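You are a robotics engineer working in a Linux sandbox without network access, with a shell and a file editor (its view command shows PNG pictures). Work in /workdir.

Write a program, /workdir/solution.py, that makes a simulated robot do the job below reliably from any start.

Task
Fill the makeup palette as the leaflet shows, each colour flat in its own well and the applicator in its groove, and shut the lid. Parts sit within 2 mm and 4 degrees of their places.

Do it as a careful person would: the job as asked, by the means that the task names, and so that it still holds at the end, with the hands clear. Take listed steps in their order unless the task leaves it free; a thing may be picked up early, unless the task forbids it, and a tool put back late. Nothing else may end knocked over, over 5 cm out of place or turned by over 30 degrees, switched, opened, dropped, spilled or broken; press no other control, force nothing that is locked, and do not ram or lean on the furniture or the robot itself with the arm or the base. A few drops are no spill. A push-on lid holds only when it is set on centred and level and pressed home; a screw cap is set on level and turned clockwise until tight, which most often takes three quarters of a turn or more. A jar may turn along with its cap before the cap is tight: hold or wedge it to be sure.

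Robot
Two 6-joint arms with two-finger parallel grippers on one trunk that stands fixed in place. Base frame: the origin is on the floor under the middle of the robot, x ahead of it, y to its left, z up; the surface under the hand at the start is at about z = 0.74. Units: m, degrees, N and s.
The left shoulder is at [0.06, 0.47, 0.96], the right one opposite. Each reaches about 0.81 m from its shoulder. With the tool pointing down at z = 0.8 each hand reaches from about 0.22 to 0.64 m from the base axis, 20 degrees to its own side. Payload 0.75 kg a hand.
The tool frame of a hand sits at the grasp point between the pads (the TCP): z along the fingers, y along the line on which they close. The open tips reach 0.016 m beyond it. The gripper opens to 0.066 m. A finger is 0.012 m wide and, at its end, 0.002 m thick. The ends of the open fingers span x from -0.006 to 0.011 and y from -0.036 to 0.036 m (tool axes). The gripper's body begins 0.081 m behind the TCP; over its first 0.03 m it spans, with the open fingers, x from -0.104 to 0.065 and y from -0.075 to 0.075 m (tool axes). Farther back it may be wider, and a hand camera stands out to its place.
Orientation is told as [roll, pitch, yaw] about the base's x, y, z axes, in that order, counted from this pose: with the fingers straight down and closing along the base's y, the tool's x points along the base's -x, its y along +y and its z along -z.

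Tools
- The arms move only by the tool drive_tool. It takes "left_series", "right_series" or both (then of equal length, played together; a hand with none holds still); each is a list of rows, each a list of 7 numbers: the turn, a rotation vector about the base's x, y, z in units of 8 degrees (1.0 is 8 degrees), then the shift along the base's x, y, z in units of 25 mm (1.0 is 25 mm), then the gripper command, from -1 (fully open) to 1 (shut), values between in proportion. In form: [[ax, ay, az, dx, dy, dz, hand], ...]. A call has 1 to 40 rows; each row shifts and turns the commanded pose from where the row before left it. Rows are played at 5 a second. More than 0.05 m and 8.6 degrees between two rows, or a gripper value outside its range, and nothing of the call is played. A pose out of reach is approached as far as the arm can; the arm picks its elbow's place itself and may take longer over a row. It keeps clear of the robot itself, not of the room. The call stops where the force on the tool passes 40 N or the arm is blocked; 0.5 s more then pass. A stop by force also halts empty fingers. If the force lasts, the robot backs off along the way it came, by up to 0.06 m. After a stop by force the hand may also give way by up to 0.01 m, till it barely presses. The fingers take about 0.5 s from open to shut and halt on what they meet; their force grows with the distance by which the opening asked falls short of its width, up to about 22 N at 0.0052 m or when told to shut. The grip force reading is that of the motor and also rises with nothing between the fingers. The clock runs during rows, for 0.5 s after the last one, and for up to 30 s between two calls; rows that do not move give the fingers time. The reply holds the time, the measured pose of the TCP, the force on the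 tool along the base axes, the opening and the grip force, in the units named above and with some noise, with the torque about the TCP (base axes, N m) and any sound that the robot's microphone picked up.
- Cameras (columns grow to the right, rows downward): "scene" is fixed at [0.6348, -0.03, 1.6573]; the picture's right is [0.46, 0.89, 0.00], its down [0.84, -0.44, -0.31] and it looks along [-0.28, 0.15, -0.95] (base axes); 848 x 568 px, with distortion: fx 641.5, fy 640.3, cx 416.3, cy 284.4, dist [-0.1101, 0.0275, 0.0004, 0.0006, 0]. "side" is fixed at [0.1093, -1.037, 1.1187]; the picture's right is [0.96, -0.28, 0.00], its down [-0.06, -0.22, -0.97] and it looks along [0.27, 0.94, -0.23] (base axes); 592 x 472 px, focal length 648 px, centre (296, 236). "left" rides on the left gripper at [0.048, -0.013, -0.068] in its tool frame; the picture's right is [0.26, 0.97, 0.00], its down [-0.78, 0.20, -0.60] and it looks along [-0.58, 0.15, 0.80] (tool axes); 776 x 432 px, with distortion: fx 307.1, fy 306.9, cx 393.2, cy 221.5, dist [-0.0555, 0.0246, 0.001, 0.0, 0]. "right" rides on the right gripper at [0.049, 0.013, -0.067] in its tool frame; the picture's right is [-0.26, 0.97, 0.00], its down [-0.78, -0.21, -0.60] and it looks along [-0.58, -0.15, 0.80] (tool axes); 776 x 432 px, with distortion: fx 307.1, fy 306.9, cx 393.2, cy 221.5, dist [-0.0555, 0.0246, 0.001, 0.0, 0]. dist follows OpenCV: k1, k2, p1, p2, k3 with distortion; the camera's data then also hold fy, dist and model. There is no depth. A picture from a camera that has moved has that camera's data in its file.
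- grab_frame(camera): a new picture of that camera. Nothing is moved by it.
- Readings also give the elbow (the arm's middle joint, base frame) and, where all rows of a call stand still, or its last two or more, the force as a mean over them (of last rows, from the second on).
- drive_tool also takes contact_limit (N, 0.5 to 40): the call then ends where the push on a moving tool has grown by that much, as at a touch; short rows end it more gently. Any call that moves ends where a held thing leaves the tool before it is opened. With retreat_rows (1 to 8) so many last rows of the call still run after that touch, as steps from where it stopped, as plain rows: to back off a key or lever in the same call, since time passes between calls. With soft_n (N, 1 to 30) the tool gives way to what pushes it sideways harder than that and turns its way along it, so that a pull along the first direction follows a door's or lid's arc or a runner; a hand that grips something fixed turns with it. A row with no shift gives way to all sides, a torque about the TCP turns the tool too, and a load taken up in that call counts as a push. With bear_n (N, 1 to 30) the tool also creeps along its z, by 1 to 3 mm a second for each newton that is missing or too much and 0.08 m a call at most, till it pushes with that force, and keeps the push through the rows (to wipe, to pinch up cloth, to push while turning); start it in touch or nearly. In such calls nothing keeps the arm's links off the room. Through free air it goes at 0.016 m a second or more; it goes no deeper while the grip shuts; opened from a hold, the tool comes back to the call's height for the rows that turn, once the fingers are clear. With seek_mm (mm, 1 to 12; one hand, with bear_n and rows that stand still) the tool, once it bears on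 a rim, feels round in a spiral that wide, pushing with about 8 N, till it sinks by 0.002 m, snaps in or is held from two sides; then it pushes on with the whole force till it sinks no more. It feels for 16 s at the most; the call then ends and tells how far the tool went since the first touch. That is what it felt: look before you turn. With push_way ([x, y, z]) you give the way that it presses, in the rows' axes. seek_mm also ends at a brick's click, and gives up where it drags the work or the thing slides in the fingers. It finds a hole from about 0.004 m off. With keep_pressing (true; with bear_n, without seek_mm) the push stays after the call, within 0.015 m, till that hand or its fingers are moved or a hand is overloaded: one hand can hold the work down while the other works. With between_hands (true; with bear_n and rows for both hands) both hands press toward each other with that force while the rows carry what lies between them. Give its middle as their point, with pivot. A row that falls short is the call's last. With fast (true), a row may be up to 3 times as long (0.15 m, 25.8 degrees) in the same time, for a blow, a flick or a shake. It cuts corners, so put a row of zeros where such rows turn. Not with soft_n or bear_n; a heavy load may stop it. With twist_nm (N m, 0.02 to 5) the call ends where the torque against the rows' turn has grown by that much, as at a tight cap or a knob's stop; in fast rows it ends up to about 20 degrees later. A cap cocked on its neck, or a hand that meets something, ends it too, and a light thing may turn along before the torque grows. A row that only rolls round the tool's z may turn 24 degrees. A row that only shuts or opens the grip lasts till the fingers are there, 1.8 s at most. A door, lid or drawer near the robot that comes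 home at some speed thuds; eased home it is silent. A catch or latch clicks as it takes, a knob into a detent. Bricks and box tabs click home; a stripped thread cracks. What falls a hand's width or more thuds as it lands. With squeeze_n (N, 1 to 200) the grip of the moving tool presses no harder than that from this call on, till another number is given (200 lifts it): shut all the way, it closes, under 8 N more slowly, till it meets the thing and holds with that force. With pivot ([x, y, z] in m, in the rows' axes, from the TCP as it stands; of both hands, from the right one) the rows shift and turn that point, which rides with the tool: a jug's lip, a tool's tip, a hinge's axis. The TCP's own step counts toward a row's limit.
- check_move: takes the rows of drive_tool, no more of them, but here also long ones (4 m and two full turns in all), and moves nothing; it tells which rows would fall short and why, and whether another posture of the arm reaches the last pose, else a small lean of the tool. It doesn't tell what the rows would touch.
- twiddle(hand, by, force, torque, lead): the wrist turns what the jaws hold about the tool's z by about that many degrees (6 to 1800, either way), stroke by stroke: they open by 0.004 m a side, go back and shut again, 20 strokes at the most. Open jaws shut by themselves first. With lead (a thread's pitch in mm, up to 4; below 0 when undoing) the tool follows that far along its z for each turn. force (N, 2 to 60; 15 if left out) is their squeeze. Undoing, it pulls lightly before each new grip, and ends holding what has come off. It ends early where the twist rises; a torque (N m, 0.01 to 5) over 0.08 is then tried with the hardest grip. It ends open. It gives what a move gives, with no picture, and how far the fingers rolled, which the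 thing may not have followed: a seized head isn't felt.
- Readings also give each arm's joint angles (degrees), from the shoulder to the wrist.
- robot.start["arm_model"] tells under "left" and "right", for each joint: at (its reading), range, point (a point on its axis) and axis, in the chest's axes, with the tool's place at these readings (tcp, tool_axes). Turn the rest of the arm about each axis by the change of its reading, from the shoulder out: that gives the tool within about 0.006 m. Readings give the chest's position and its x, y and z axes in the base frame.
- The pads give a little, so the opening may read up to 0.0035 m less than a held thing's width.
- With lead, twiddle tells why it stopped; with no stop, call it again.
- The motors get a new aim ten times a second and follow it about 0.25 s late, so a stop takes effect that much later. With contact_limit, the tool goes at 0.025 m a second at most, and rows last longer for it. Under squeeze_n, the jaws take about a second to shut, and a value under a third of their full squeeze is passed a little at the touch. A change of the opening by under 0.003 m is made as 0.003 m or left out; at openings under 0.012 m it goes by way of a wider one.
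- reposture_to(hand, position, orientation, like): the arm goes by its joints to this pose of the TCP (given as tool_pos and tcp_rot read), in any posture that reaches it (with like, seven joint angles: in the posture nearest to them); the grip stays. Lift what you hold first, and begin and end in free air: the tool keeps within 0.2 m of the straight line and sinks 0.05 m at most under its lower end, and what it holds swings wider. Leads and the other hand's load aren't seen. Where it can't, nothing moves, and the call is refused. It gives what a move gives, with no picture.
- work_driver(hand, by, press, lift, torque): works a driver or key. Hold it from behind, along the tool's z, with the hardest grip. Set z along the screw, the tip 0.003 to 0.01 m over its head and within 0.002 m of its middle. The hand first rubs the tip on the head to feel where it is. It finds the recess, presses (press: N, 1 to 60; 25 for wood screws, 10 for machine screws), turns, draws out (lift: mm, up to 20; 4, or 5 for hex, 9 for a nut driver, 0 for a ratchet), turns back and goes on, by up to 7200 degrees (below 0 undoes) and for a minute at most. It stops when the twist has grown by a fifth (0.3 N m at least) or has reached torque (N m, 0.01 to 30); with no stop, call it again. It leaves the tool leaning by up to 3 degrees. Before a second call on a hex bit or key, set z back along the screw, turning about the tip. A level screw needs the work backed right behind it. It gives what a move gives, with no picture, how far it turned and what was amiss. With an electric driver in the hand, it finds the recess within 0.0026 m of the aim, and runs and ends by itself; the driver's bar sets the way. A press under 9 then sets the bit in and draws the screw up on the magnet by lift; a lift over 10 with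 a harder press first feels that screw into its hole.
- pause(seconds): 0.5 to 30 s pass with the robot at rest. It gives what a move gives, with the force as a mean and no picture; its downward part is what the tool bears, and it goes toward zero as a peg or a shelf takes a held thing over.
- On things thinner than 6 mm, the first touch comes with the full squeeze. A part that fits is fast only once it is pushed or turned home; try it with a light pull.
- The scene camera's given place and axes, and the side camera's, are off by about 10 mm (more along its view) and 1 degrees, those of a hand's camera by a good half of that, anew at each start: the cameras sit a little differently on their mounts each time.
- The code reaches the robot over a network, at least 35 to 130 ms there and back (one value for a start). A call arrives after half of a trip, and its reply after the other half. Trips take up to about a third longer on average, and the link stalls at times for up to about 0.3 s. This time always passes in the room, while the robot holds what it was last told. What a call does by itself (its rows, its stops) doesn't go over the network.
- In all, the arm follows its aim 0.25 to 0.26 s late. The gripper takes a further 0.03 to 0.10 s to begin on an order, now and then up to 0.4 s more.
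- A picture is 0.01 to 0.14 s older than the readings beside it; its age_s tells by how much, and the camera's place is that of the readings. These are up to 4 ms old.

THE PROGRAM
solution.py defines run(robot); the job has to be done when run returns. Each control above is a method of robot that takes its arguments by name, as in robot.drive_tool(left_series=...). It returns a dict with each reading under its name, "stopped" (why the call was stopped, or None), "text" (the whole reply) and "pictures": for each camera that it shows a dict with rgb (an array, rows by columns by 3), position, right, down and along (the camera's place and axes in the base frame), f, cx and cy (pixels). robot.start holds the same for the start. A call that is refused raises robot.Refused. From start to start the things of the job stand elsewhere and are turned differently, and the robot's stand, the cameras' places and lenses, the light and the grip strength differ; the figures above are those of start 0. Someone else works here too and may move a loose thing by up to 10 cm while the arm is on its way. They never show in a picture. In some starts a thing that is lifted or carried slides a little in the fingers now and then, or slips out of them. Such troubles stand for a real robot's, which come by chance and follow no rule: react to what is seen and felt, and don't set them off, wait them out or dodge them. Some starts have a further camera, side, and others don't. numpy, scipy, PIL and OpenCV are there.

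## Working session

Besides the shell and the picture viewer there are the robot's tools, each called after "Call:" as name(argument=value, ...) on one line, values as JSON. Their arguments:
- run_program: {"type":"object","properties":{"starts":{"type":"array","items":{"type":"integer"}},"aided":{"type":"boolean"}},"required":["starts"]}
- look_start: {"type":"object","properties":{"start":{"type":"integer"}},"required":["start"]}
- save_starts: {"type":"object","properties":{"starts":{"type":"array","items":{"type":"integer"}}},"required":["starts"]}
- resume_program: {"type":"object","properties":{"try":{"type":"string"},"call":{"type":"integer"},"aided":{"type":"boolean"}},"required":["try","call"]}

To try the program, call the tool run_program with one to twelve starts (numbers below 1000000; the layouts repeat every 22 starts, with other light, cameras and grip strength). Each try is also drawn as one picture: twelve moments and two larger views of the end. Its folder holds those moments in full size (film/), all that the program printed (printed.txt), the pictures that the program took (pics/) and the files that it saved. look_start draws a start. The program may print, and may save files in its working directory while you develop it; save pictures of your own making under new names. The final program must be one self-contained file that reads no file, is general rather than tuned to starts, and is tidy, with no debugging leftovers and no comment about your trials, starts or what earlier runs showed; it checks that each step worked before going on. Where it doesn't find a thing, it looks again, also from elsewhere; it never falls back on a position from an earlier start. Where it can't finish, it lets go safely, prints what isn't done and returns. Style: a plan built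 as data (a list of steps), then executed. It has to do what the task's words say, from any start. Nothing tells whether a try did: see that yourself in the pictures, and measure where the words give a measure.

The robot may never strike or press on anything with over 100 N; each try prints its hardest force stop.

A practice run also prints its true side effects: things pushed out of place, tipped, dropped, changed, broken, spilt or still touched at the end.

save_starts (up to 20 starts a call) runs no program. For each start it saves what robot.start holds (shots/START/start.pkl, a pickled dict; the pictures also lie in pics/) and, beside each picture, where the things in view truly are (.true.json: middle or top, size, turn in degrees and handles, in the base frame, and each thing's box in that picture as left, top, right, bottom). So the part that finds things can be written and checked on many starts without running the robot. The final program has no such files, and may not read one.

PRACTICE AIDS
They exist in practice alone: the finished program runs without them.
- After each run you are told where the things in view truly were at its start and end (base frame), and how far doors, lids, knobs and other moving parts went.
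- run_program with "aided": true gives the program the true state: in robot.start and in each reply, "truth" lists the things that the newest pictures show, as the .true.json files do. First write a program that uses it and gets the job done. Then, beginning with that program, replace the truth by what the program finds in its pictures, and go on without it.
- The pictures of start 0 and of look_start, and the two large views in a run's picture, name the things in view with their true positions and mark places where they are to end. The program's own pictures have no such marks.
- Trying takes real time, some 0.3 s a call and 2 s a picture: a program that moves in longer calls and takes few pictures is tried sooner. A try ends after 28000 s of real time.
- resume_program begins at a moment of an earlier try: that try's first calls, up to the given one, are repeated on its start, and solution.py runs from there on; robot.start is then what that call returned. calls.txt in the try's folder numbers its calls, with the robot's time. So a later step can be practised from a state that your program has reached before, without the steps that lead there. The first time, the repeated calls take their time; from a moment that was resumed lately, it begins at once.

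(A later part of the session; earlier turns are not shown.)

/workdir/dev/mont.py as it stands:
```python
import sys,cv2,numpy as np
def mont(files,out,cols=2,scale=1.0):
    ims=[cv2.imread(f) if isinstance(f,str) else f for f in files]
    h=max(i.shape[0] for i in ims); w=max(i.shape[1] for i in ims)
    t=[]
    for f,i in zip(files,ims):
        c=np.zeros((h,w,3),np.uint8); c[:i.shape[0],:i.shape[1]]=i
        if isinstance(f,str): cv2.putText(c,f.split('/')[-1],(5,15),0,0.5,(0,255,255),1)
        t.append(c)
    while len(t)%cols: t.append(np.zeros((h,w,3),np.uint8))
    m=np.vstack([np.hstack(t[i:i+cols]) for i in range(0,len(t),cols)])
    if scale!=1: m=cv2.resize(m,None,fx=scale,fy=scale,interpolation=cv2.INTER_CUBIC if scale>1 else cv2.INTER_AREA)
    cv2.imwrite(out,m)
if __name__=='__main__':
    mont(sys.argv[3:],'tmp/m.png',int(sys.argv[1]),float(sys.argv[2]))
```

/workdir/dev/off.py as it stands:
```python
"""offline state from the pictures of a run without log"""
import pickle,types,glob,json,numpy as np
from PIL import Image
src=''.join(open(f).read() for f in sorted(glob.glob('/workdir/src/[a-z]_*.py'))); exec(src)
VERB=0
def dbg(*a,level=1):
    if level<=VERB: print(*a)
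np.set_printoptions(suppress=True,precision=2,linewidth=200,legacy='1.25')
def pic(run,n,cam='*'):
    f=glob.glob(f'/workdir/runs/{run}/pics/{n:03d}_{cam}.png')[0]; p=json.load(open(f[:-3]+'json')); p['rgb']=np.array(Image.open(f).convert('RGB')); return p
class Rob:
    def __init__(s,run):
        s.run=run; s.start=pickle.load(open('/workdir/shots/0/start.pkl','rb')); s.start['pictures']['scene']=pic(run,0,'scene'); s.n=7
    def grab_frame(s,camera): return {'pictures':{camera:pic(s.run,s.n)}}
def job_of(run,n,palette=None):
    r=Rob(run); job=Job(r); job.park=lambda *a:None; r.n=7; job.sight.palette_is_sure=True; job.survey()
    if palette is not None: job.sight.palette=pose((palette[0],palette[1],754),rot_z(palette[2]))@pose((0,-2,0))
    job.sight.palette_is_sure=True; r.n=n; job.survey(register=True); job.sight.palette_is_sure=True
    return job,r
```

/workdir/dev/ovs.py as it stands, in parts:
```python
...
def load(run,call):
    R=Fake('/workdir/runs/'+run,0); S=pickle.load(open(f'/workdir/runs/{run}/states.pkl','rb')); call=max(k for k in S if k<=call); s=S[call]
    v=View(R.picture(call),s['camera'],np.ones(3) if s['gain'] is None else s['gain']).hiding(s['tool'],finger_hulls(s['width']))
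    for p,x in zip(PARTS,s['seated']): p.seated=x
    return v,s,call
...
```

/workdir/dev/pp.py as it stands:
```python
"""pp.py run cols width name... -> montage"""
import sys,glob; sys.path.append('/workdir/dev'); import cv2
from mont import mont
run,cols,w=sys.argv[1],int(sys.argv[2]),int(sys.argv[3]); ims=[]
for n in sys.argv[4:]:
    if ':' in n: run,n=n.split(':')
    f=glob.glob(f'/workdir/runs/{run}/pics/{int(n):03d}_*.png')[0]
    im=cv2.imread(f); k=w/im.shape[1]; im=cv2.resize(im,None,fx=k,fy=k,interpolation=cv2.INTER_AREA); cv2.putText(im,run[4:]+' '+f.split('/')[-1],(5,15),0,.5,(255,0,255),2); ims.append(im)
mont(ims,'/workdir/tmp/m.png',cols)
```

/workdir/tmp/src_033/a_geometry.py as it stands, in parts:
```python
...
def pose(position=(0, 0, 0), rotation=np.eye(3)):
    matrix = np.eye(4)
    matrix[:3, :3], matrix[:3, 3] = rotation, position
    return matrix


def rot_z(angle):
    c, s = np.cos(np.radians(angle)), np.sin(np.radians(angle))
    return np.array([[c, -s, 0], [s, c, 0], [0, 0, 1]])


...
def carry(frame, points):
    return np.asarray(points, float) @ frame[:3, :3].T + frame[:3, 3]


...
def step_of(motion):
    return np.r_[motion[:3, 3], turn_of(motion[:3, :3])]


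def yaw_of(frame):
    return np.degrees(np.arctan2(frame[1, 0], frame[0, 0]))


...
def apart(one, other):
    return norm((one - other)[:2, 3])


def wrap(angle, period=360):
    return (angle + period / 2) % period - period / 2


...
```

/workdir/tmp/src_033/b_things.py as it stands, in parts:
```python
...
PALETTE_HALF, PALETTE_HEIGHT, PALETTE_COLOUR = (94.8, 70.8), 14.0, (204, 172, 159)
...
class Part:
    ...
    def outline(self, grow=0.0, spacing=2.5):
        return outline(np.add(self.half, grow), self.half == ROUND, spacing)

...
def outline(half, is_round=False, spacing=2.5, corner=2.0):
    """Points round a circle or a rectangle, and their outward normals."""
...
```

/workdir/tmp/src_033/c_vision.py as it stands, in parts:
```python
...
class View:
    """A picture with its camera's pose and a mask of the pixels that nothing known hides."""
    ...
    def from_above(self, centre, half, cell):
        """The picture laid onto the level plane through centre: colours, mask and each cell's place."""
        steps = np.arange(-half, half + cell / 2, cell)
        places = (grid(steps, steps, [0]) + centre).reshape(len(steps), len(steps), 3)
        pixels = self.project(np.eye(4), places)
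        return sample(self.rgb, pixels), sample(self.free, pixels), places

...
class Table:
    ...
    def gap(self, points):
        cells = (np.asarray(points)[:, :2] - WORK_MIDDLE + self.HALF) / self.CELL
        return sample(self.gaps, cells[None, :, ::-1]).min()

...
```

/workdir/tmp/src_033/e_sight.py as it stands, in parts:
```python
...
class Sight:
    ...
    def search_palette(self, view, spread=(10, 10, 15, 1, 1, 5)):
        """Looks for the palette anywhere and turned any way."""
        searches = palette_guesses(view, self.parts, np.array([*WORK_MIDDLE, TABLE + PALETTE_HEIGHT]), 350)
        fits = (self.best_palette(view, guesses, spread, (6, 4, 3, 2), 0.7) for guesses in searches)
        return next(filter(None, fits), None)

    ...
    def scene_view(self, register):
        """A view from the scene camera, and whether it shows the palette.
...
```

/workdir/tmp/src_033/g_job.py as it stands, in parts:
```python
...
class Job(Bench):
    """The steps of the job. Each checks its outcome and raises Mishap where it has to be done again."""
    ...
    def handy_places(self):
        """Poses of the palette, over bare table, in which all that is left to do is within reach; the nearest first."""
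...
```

View /workdir/runs/033_start213/film.png

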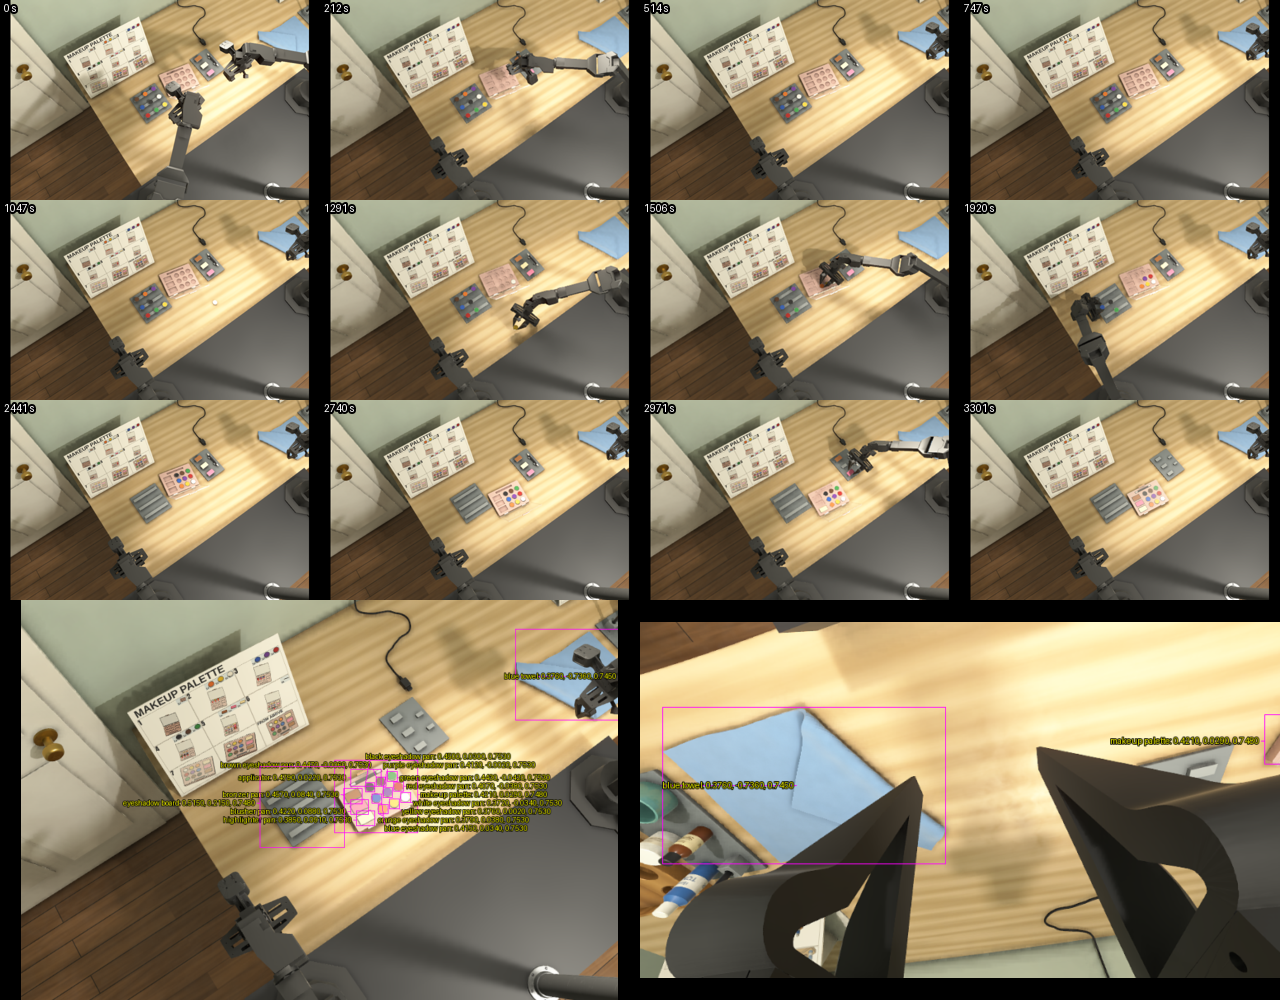

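```bash
cd /workdir && cat > tmp/r4.py <<'E'
exec(open('/workdir/dev/off.py').read())
import time
job,r=job_of('033_start213',50,(536,7,79))
P=job.sight.palette; T=job.sight.table
print(P[:3,3],yaw_of(P),[None if p.pose is None else p.pose[:2,3].round() for p in job.parts])
rim=outline(PALETTE_HALF,spacing=8)[0]
for dx in range(0,-170,-20):
    print(dx,[round(float(min(T.gap(carry(pose((s*dx,s*dy,0))@P,rim)) for s in np.linspace(.2,1,5)))) for dy in range(-60,61,20)])
g=np.uint8(np.clip(T.gaps*4,0,255)); g=cv2.cvtColor(cv2.resize(g,None,fx=4,fy=4,interpolation=cv2.INTER_NEAREST),cv2.COLOR_GRAY2BGR)
for p in carry(P,rim): cv2.circle(g,(int(p[1]+400),int(p[0]-470+400)),1,(0,0,255),-1)
v=job.sight.scene_view(False)[0]; rgb=v.from_above(np.array([470,0,740.]),400,1.0)[0]
a=np.uint8(np.clip(rgb,0,255))[:800,:800,::-1]
cv2.imwrite('/workdir/tmp/m.png',np.hstack([a,g[:800,:800]]))
t=time.time(); print([(round(p[0,3]),round(p[1,3]),round(yaw_of(p))) for p in islice(job.handy_places(),5)],time.time()-t)
E
python3 tmp/r4.py
```

```text
[537.96   6.62 754.  ] 79.0 [array([515., 161.]), array([460., 162.]), array([570., 217.]), array([460., 272.]), array([570., 162.]), array([515., 272.]), array([460., 217.]), array([571., 272.]), array([516., 217.]), array([ 524., -164.]), array([ 470., -166.]), array([ 580., -162.]), array([ 527., -229.])]
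0 [0, 0, 4, 19, 0, 0, 0]
-20 [0, 0, 8, 19, 0, 0, 0]
-40 [0, 0, 8, 19, 0, 0, 0]
-60 [0, 0, 8, 19, 2, 0, 0]
-80 [0, 0, 8, 19, 5, 0, 0]
-100 [0, 0, 8, 19, 9, 0, 0]
-120 [0, 0, 8, 19, 11, 0, 0]
-140 [0, 0, 12, 19, 13, 0, 0]
-160 [0, 0, 14, 19, 14, 1, 0]
[(418, 7, 79), (418, 7, 67), (398, 7, 79), (398, -13, 79), (398, 27, 79)] 5.574430465698242
```

View /workdir/tmp/m.png

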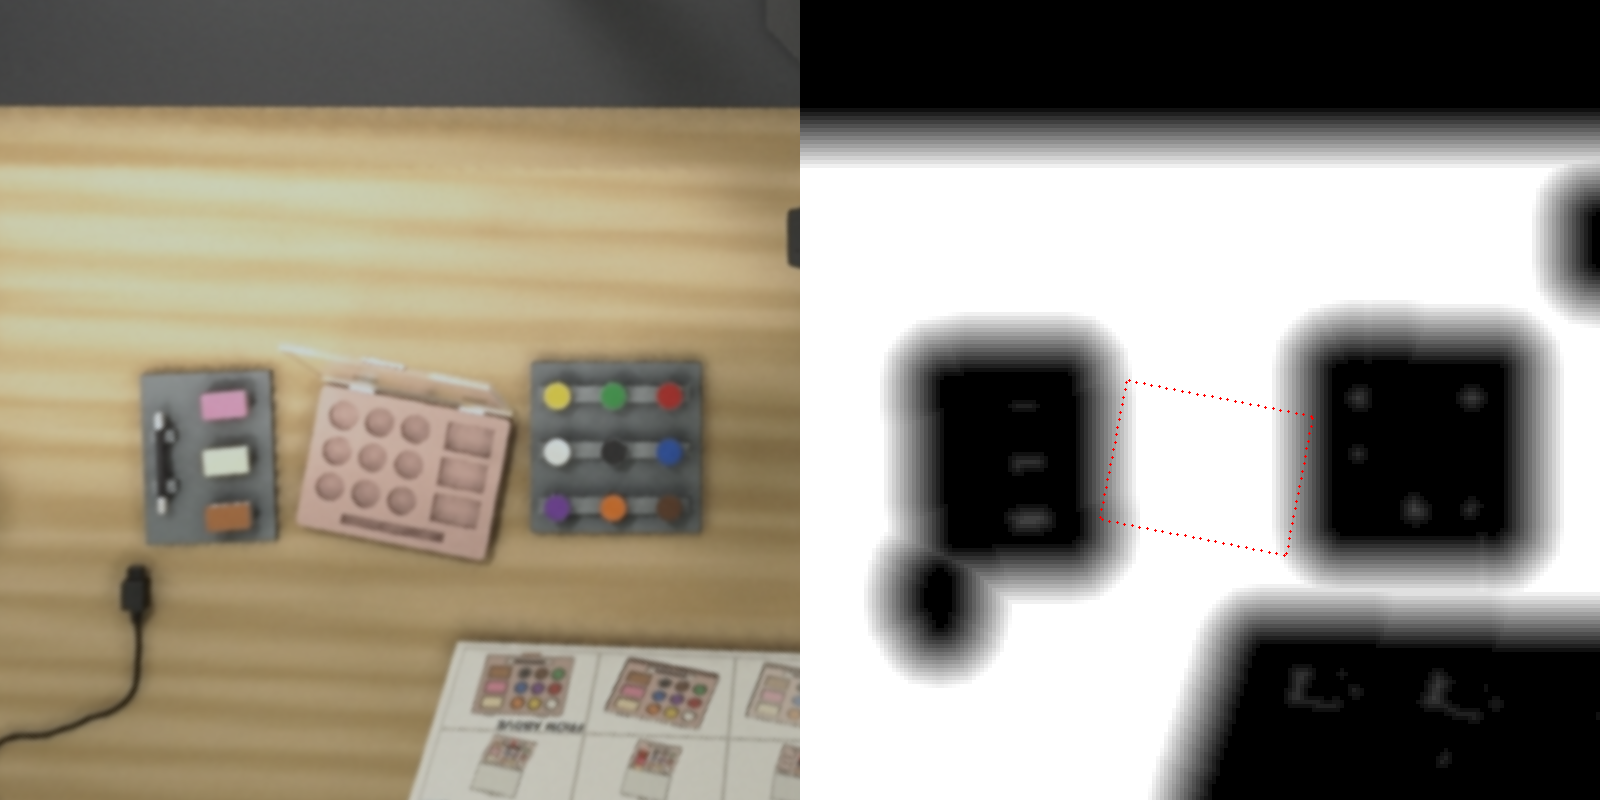

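```bash
cd /workdir && cat > tmp/r5.py <<'E'
exec(open('/workdir/dev/off.py').read())
VERB=1
r=Rob('033_start213'); job=Job(r); S=job.sight
for n,reg in ((7,False),(50,True),(51,False),(60,True),(61,False),(70,True)):
    r.n=n
    if reg: S.palette=pose((536,7,754),rot_z(79))@pose((0,-2,0)); S.palette_is_sure=True
    S.scene_view(reg); print(n,S.palette[:3,3],yaw_of(S.palette),S.palette_is_sure)
print(open('/workdir/runs/033_start213/calls.txt').read().split('\n')[:70])
E
python3 tmp/r5.py | cut -c1-1800; ls runs/033_start213/pics/*.png | awk -F/ '{print $4}' | sort -n | head -34 | tr '\n' ' '
```

```text
scene palette 1.0 None
7 [571.93  -3.19 754.  ] 79.01554945457127 False
scene palette 1.0 [ -3.16 -35.15  -0.02  -0.28  -0.11   0.05]
50 [537.96   6.62 754.  ] 79.0 True
scene palette 1.0 [-0.04 -0.08 -0.1   0.03 -0.   -0.04]
51 [537.96   6.62 754.  ] 79.0 True
scene palette 1.0 [-0.18 -0.22 -0.61 -0.03  0.06 -0.  ]
60 [537.96   6.62 754.  ] 79.0 True
scene palette 1.0 [-0.01 -0.07 -0.08  0.03 -0.   -0.06]
61 [537.96   6.62 754.  ] 79.0 True
scene palette 1.0 [-0.13 -0.19 -0.47  0.03  0.03 -0.05]
70 [537.96   6.62 754.  ] 79.0 True
['1 0.8 s reposture_to', '2 7.2 s drive_tool', '3 8.0 s reposture_to', '4 15.4 s drive_tool', '5 15.5 s grab_frame', '6 29.0 s drive_tool', '7 30.4 s drive_tool', '8 32.0 s drive_tool', '9 32.1 s grab_frame', '10 33.5 s drive_tool', '11 33.6 s grab_frame', '12 35.2 s drive_tool', '13 35.3 s grab_frame', '14 38.9 s drive_tool', '15 38.9 s grab_frame', '16 48.6 s drive_tool', '17 57.2 s drive_tool', '18 59.8 s drive_tool', '19 59.9 s grab_frame', '20 68.7 s drive_tool', '21 70.9 s drive_tool', '22 79.5 s drive_tool', '23 81.5 s drive_tool', '24 83.1 s drive_tool', '25 83.2 s grab_frame', '26 84.8 s drive_tool', '27 84.9 s grab_frame', '28 86.5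 s drive_tool', '29 86.6 s grab_frame', '30 89.7 s drive_tool', '31 89.7 s grab_frame', '32 100.0 s drive_tool', '33 108.6 s drive_tool', '34 112.2 s drive_tool', '35 112.3 s grab_frame', '36 121.0 s drive_tool', '37 123.4 s drive_tool', '38 123.5 s grab_frame', '39 128.6 s grab_frame', '40 138.1 s drive_tool', '41 139.5 s drive_tool', '42 140.9 s drive_tool', '43 141.0 s grab_frame', '44 149.9 s drive_tool', '45 151.3 s drive_tool', '46 151.4 s grab_frame', '47 173.3 s grab_frame', '48 182.8 s drive_tool', '49 184.2 s drive_tool', '50 185.6 s drive_tool', '51 185.7 s grab_frame', '52 194.6 s drive_tool', '53 195.9 s drive_tool', '54 196.0 s grab_frame', '55 201.0 s grab_frame', '56 210.6 s drive_tool', '57 212.0 s drive_tool', '58 213.4 s drive_tool', '59 213.5 s grab_frame', '60 222.3 s drive_tool', '61 223.8 s drive_tool', '62 223.8 s grab_frame', '63 244.9 s grab_frame', '64 254.4 s drive_tool', '65 255.8 s drive_tool', '66 257.2 s drive_tool', '67 257.3 s grab_frame', '68 266.2 s drive_tool', '69 267.6 s drive_tool', '70 267.7 s grab_frame']
000_left.png 000_right.png 000_scene.png 000_side.png 007_scene.png 012_right.png 014_right.png 017_right.png 019_right.png 025_right.png 033_left.png 036_left.png 038_left.png 040_left.png 046_left.png 050_scene.png 051_scene.png 056_right.png 060_scene.png 061_scene.png 066_right.png 070_scene.png 071_scene.png 076_right.png 080_scene.png 081_scene.png 085_right.png 089_scene.png 090_scene.png 094_right.png 098_scene.png 099_scene.png 103_right.png 107_scene.png 
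```

```bash
cd /workdir && cat > tmp/r6.py <<'E'
exec(open('/workdir/dev/off.py').read())
import sys
TR={}
for n in range(22):
    w={t['name']:t for t in json.load(open(glob.glob(f'/workdir/shots/{n}/pics/*scene*.true.json')[0]))['things']}['makeup palette']
    TR[n]=pose(np.array(w['centre'][:2]+[.754])*1000,rot_z(w['yaw']))@pose((0,-2,0))
for run in sorted(glob.glob('/workdir/runs/028_*')+glob.glob('/workdir/runs/029_*')+glob.glob('/workdir/runs/033_*'))[int(sys.argv[1])::2]:
    run=run.split('/')[-1]; n=int(run.split('start')[1])
    k=sorted(int(f.split('/')[-1].split('_')[0]) for f in glob.glob(f'/workdir/runs/{run}/pics/*_scene.png'))
    r=Rob(run); job=Job(r); S=job.sight; r.n=k[1]; S.scene_view(False); a=S.palette.copy()
    v=View(pic(run,k[2]),S.scene_pose); f=S.search_palette(v)
    print(run,'error',round(apart(a,TR[n%22])),round(wrap(yaw_of(a)-yaw_of(TR[n%22])),1),'second view',None if f is None else step_of(inv(a)@f.pose)[[0,1,2,5]],flush=True)
E
(python3 tmp/r6.py 0 > tmp/a.txt & python3 tmp/r6.py 1 > tmp/b.txt; wait); cat tmp/a.txt tmp/b.txt | sort -k3 -n; python3 dev/pp.py 033_start203 3 520 7 33 35 38 42 46
```

```text
028_start100 error 6 0.0 second view [ 0.03  0.06 -0.15  0.07]
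028_start102 error 6 0.6 second view [ 0.01 -0.09  0.37 -0.03]
028_start107 error 6 0.4 second view [0.03 0.01 0.14 0.01]
033_start211 error 6 0.0 second view [-0.01  0.03 -0.13  0.01]
029_start147 error 7 -0.6 second view [-0.02 -0.03  0.05  0.02]
033_start209 error 7 -0.0 second view [-0.01 -0.01  0.11  0.03]
028_start111 error 8 -0.6 second view [ 0.22  0.12 -0.44  0.02]
033_start205 error 8 0.4 second view [ 0.12 -0.13  0.53 -0.  ]
028_start106 error 9 -0.1 second view [-0.03  0.09 -0.21 -0.04]
028_start109 error 10 -0.4 second view [ 0.01  0.07  0.27 -0.05]
029_start112 error 10 -0.2 second view [ 0.06 -0.05  0.02 -0.01]
029_start119 error 10 -0.5 second view [-0.04 -0.02  0.07 -0.05]
033_start203 error 11 0.7 second view [ -5.62 -72.53  -3.32  -2.21]
033_start208 error 13 1.1 second view [ 0.04  0.   -0.09 -0.  ]
028_start110 error 14 0.5 second view [ 0.02 -0.01 -0.02 -0.01]
029_start114 error 14 -0.1 second view [-0.05 -0.01  0.01 -0.02]
029_start113 error 15 0.3 second view [ 0.27 -0.49  1.66 -0.01]
029_start118 error 15 -0.1 second view [ 0.   -0.04  0.11 -0.01]
033_start206 error 15 -0.0 second view [ 0.16 -0.13 -0.71  0.02]
028_start108 error 16 1.0 second view [-0.01 -0.02  0.04 -0.03]
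033_start204 error 16 0.7 second view [ 0.23 -0.26  1.16 -0.03]
028_start101 error 17 -0.4 second view [-0.   -0.01  0.26  0.01]
028_start104 error 17 -0.6 second view [ 0.05 -0.14  0.66 -0.04]
028_start105 error 17 -1.1 second view [ 0.02  0.02 -0.06  0.01]
029_start115 error 18 0.5 second view [-0.01 -0.01  0.04  0.01]
029_start125 error 19 0.3 second view [-0.03  0.04  0.21 -0.01]
033_start210 error 19 -1.1 second view [ 0.01  0.06 -0.16  0.03]
029_start116 error 24 -0.5 second view [ 0.03  0.03 -0.04 -0.01]
029_start120 error 24 1.2 second view [0.04 0.03 0.34 0.02]
029_start121 error 24 -0.1 second view [ 0.07 -0.19  0.58 -0.04]
033_start207 error 25 -0.5 second view [ 0.56 -0.36 -1.93  0.01]
033_start212 error 25 -0.3 second view [-0.04 -0.09  0.48 -0.02]
028_start103 error 27 0.5 second view [-0.19  0.19  0.72  0.07]
029_start117 error 33 0.6 second view [ 0.04 -0.   -0.21 -0.  ]
033_start213 error 35 0.0 second view [-0.01  0.07 -0.02  0.04]
033_start202 error 36 0.6 second view [-0.   -0.2  -0.66  0.04]
```

View /workdir/tmp/m.png

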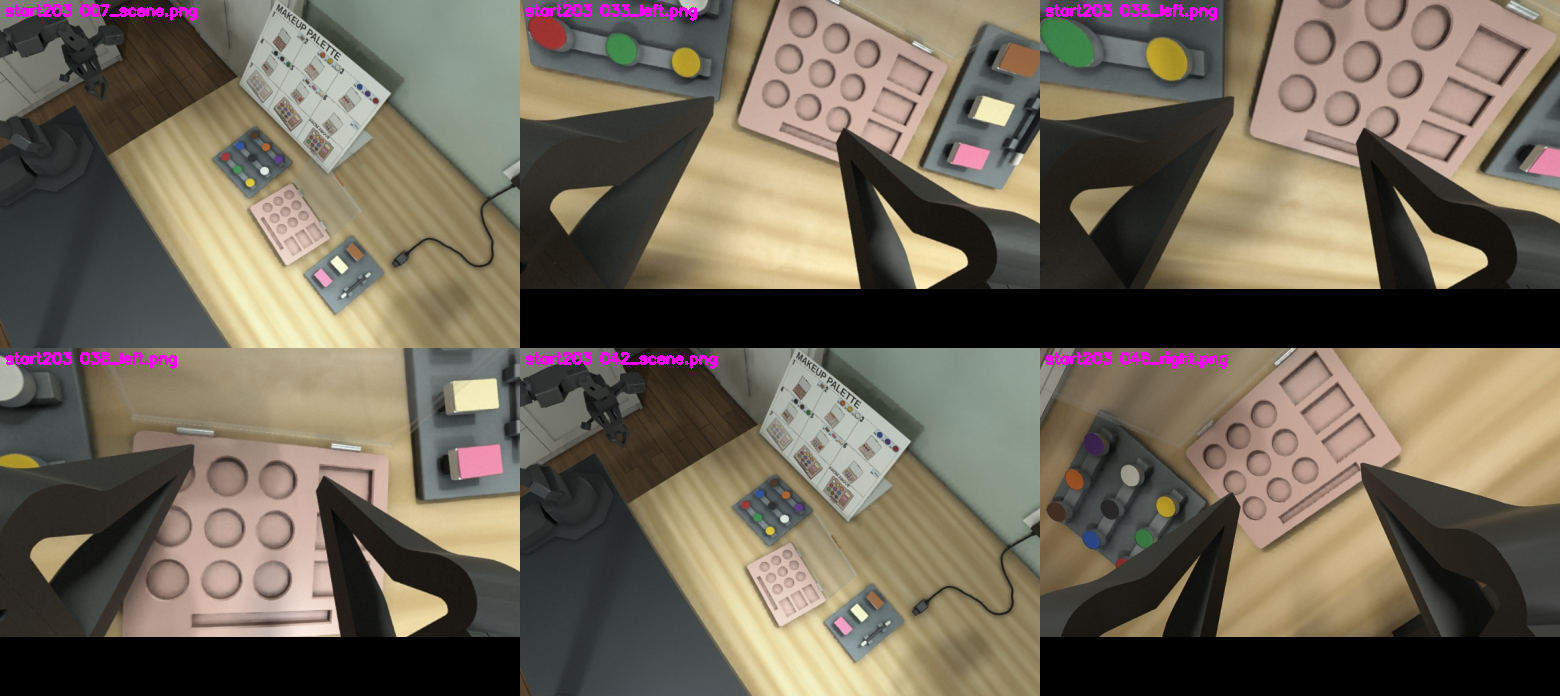

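```bash
cd /workdir; ls; cmp solution.py tmp/final_033.py && echo same; cat src/e_sight.py
```

```text
__pycache__
build.sh
dev
final.py
pics
runs
shots
solution.py
src
start0
tmp
same


# ---------------------------------------------------------------- where things truly are

ARM_DOUBT = np.r_[1, 1, 1, 0.2, 0.2, 0.2, 1, 1, 1, 2, 2, 2, 0.4, 0.4, 0.4]
LOOK_DOUBT = np.array([0.25, 0.25, 0.25, 0.12, 0.12, 0.12])

Shot = namedtuple("Shot", "arm picture joints width")


class Calibration:
    """A Kalman filter over the errors of both arms and the poses of the palette and of one part."""

    def __init__(self, arms):
        self.arms, self.frames, self.doubts = arms, {}, {}
        self.slots = {"left": np.r_[0:15], "right": np.r_[15:30], "palette": np.r_[30:36], "part": np.r_[36:42]}
        self.covariance = np.diag(np.r_[ARM_DOUBT, ARM_DOUBT, np.ones(12)] ** 2)

    def expect(self, name, frame, doubt):
        """Forgets what was known of this thing's pose."""
        slot = self.slots[name]
        self.covariance[slot] = self.covariance[:, slot] = 0
        self.covariance[slot, slot], self.frames[name], self.doubts[name] = np.square(doubt), frame, doubt

    def loosen(self, name, doubt):
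        self.covariance[self.slots[name], self.slots[name]] += np.square(doubt)

    def learn(self, shot, name, fit, depth_doubt):
        """Takes in a pose that was fitted to a hand's picture, and returns it as the corrected camera sees it.

        One that is far off means that the thing has moved."""
        arm, used = shot.arm, np.r_[self.slots[shot.arm.name], self.slots[name]]
        seen = inv(arm.camera_at(shot.joints)) @ fit.pose
        ray = np.r_[inv(seen)[:3, 3], 0, 0, 0] * depth_doubt
        noise = inv(0.3 * fit.information + 1e-4 * np.eye(6)) + np.diag(LOOK_DOUBT ** 2) + np.outer(ray, ray)

        def mismatch(step):
            camera = arm.camera_at(shot.joints, arm.errors + step[:15])
            return step_of(inv(self.frames[name] @ nudge(step[15:])) @ camera @ seen)

        def linearised():
            slopes = np.zeros((6, len(self.covariance)))
            slopes[:, used] = jacobian(mismatch, np.zeros(21))
            return slopes, mismatch(np.zeros(21))

        slopes, miss = linearised()
        if miss @ np.linalg.solve(slopes @ self.covariance @ slopes.T + noise, miss) > 40:
            dbg('moved', name, miss)
            self.expect(name, self.frames[name] @ nudge(miss * (1, 1, 0, 0, 0, 1)), self.doubts[name])
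            slopes, miss = linearised()
        gain = self.covariance @ slopes.T @ inv(slopes @ self.covariance @ slopes.T + noise)
        change, kept = -gain @ miss, np.eye(len(gain)) - gain @ slopes
        self.covariance = kept @ self.covariance @ kept.T + gain @ noise @ gain.T
        for each in self.arms:
            each.errors = each.errors + change[self.slots[each.name]]
        for each, frame in self.frames.items():
            self.frames[each] = frame @ nudge(change[self.slots[each]])
        return arm.camera_at(shot.joints) @ seen


def fit_mount(shots):
    """The camera's pose on the gripper, from pictures of the fingers at several openings; None if they don't show."""
    arm, shifts = shots[0].arm, grid(*[np.arange(-14, 15, 2)] * 2, np.arange(-12, 13, 4))
    views = {View(shot.picture, arm.stated_mount): partial(finger_edges, shot.width) for shot in shots}
    guesses = [guess for view, model in views.items() for guess in likely_poses(view, [np.eye(4)], model, shifts, 3, 2)]
    fits = [fit_edges(views, guess, (4, 4, 4, 0.6, 0.6, 0.6), (10, 8, 5, 3, 3), TIP) for guess in guesses]
    best = max(fits, key=lambda fit: fit.count)
    dbg('mount', [round(f.support, 2) for f in fits], step_of(best.pose))
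    return inv(best.pose) @ arm.stated_mount if best.support > 0.6 else None


class Sight:
    """Takes the pictures and keeps what they have shown."""

    def __init__(self, robot, arms, parts):
        self.robot, self.parts, self.calibration = robot, parts, Calibration(arms)
        self.scene_pose = stated_pose(robot.start["pictures"]["scene"])
        self.colours, self.gains = defaultdict(list), defaultdict(partial(np.ones, 3))
        self.table, self.palette, self.palette_is_sure = None, None, False

    def shoot(self, arm):
        picture = self.robot.grab_frame(camera=arm.name)["pictures"][arm.name]
        return Shot(arm, picture, arm.joints_in(picture), arm.width)

    def view(self, shot, hidden=()):
        """The view of a hand's camera without the fingers and without these further bodies in the tool frame."""
        view = View(shot.picture, shot.arm.camera_at(shot.joints), self.gains[shot.arm.name])
        return view.hiding(shot.arm.tool_at(shot.joints), [*finger_hulls(shot.width), *hidden])

    def balance(self, camera, view, palette):
        """The palette's known colour tells each camera's brightness and colour cast."""
        seen = view.colour_at(palette, grid(np.arange(-86, 30, 36), (-46, -10, 26, 62), [0]))
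        if seen is not None:
            red, green, blue = seen / view.gain
            red = red if red < 245 else max(red, 1.24 * green)      # a washed-out red is judged by the green
            self.colours[camera].append((red, green, blue))
            self.gains[camera] = PALETTE_COLOUR / np.median(self.colours[camera], 0)

    # ---- the palette

    def best_palette(self, view, guesses, spread, reaches, needed):
        views = {view: partial(palette_edges, self.parts)}
        fits = [fit_edges(views, guess, spread, reaches, tolerance=0.4 + 0.4 * reaches[-1]) for guess in guesses]
        best = max(fits, key=lambda fit: fit.count * fit.support ** 2)
        dbg('palette fit', round(best.support, 2), best.count, level=2)
        return best if best.support > needed and best.count > (40 if best.support > 0.9 else 70) else None

    def search_palette(self, view, spread=(10, 10, 15, 1, 1, 5)):
        """Looks for the palette anywhere and turned any way."""
        searches = palette_guesses(view, self.parts, np.array([*WORK_MIDDLE, TABLE + PALETTE_HEIGHT]), 350)
        fits = (self.best_palette(view, guesses, spread, (6, 4, 3, 2), 0.7) for guesses in searches)
        return next(filter(None, fits), None)

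    def expect_palette(self, frame):
        self.palette, self.palette_is_sure = levelled(frame, TABLE + PALETTE_HEIGHT), False
        self.calibration.expect("palette", self.palette, (20, 20, 0.3, 0.1, 0.1, 3))

    def scene_view(self, register):
        """A view from the scene camera, and whether it shows the palette.

        With register the palette's known pose sets the camera's pose right, unless it has plainly moved."""
        picture = self.robot.grab_frame(camera="scene")["pictures"]["scene"]
        view, first = View(picture, self.scene_pose), self.palette is None
        fit = self.search_palette(view) if first or register else self.search_palette(view, (10, 10, 1, 0.2, 0.2, 5))
        if fit:
            self.balance("scene", view, fit.pose)
            change = None if first else step_of(inv(self.palette) @ fit.pose)
            dbg('scene palette', round(fit.support, 2), change)
            moved = first or norm(change[:2]) > (40 if register else 7) or abs(change[5]) > 4
            if moved:
                self.expect_palette(fit.pose)
            if first or (register and not moved):
                self.scene_pose = self.palette @ inv(fit.pose) @ self.scene_pose
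        return View(picture, self.scene_pose, self.gains["scene"]), fit is not None

    def see_palette(self, shot, hidden=(), from_afar=False):
        """Fits the palette near its place. A close view may mistake one well for the next, so it looks no farther."""
        view, expected = self.view(shot, hidden), self.palette
        fit = self.best_palette(view, [expected], (4, 4, 4, 1.5, 1.5, 1.5), (8, 5, 3, 3), 0.85)
        for reach, swing, needed in ((45, 9, 0.85), (120, 24, 0.75)) if from_afar else ((12, 6, 0.62),):
            if not fit:
                frames = [expected @ pose(rotation=rot_z(yaw)) for yaw in range(-swing, swing + 1, 3)]
                shifts = grid(*[np.arange(-reach, reach + 1, 3)] * 2, [0])
                guesses = likely_poses(view, frames, partial(palette_edges, self.parts), shifts, 3.5, 5)
                spread = (10, 10, 10, 3, 3, 3) if from_afar else (4, 4, 4, 1.5, 1.5, 1.5)
                fit = self.best_palette(view, [expected, *guesses], spread, (10, 6, 6, 3, 3), needed)
        if not fit:
            self.palette_is_sure = False
            raise Mishap("the palette is not where it was")
        self.palette_is_sure |= from_afar
        self.balance(shot.arm.name, view, fit.pose)
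        self.calibration.loosen("palette", (0.2, 0.2, 0, 0, 0, 0.1))
        self.palette = self.calibration.learn(shot, "palette", fit, 0.002)
        dbg('palette', round(fit.support, 2), fit.count, step_of(inv(expected) @ self.palette), level=1 + (fit.support > 0.85 and apart(expected, self.palette) < 2))

    # ---- the parts

    def search_part(self, view, part, centre, radius):
        """The part's pose, or None: not at a place that has proved empty, in another's well or on the leaflet."""
        barred = part.not_at + [self.palette @ other.seat for other in self.parts if other.seated is not None]
        for found in part_finds(view, part, part_guesses(view, part, centre, radius)):
            on_leaflet = self.table is not None and self.table.before_leaflet(found[None, :3, 3]) < 0
            if not on_leaflet and all(apart(found, place) > 6 for place in barred):
                return found
        return None

    def see_part(self, shot, part, first):
        """Finds a part that lies at or near where it is expected, and refines its pose look by look."""
        view, expected = self.view(shot), part.pose
        near = part_finds(view, part, near_guesses(view, part, expected))
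        found = near[0] if near else self.search_part(view, part, expected[:3, 3], 120)
        if found is None:
            part.pose, part.not_at = None, part.not_at + [expected]
            raise Mishap(f"the {part.name} is not where it was")
        level = part.usual_level(self.palette, found)
        if level is None and (first or lean_of(inv(expected) @ found) > 6):
            self.calibration.expect("part", found, (20, 20, 10, 15, 15, 20))
        elif first:
            self.calibration.expect("part", levelled(found, level), (20, 20, 0.4, 0.3, 0.3, 20))
        start = part.twin(levelled(found, found[2, 3]) if level else found, yaw_of(self.calibration.frames["part"]))
        fit = fit_edges({view: partial(part_edges, part)}, start, (5, 5, 5, 1, 1, 3), (3, 3))
        self.calibration.learn(shot, "part", fit, 0.015)
        part.pose = self.calibration.frames["part"]
        dbg('part', part.name, round(fit.support, 2), 'found', step_of(inv(expected) @ found)[:3], 'lean', round(lean_of(found), 1), 'z', round(part.pose[2, 3], 1), level=1 + (fit.support > 0.8 and norm((found - expected)[:3, 3]) < 6))

    def see_held(self, shot, part, expected):
        """The held part's pose in the tool frame. It may have slid and swung, but the pads keep it in their middle."""
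        tool, view = shot.arm.tool_at(shot.joints), self.view(shot)
        across, views = abs(expected[1, :3]) > 0.7, {view: partial(part_edges, part)}
        start = tool @ expected
        starts = [pose((guess - start)[:3, 3]) @ start for guess in near_guesses(view, part, start)]
        fits = []
        for swing in (0.5, 6):
            spread = np.r_[np.where(across, 0.5, (4, 4, 2)), np.where(across, swing, (0.3, 0.3, 1.5))]
            tries = [fit_edges(views, guess, spread, (10, 6, 3, 3)) for guess in starts]
            fits.append(max(tries, key=lambda fit: fit.count - 0.5 * apart(fit.pose, start)))
        best = fits[int(fits[0].support < 0.7 and fits[1].support > fits[0].support + 0.2)]
        dbg('held', [(round(f.support, 2), f.count, step_of(inv(tool @ expected) @ f.pose)) for f in fits], level=1 + (best is fits[0] and best.support > 0.7))
        if best.support < 0.5:
            return expected
        ray = view.eye(best.pose)       # a bright rim makes a part look nearer, so a small rise is not believed
        unreal = np.clip((inv(start) @ best.pose)[2, 3], -0.8, 3)
        return inv(tool) @ best.pose @ pose(-unreal * ray / ray[2])

    def palette_view(self, shot, doubtful):
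        """The shot as a view in the palette's frame; the part that is in doubt has no say in where the palette is."""
        seat = inv(shot.arm.tool_at(shot.joints)) @ self.palette @ doubtful.seat
        self.see_palette(shot, [carry(seat, doubtful.hull(3))])
        view = self.view(shot)
        view.pose = inv(self.palette) @ view.pose
        return view


def lie_of(part, views):
    """The part's pose at its well, from several views in the palette's frame, or None; and whether it sits flat."""
    models = {view: partial(part_edges, part, sunk=True) for view in views}
    starts = [part.seat, *near_guesses(views[0], part, part.seat @ pose(3 * UP))]
    spread = (3, 3, 3, 0.1 if part.half == STICK else 6, 6, 3)
    fits = [fit_edges(models, part.seat, spread, (3, 3))]
    fits += [fit_edges(models, start, spread, (10, 6, 3, 3)) for start in starts]
    floor = part.seat[2, 3] - 2      # deeper lies only the empty well
    best = max(fits, key=lambda fit: fit.count * (fit.pose[2, 3] > floor))
    dbg('lie', part.name, round(best.support, 2), best.count, step_of(inv(part.seat) @ best.pose), 'highest', round(carry(inv(part.seat) @ best.pose, part.outline()[0])[:, 2].max(), 1))
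    if best.support < 0.55 or best.pose[2, 3] < floor or not any(has_colour(view, part, best.pose) for view in views):
        return None, False
    offset = inv(part.seat) @ part.twin(best.pose, 0)
    if norm(offset[:2, 3]) > 2 or abs(yaw_of(offset)) > 4 or carry(offset, part.outline()[0])[:, 2].max() > 2.3:
        return best.pose, False
    return fit_edges(models, part.seat, (0.6, 0.6, 0.001, 0.001, 0.001, 1), (4, 3)).pose, True
```

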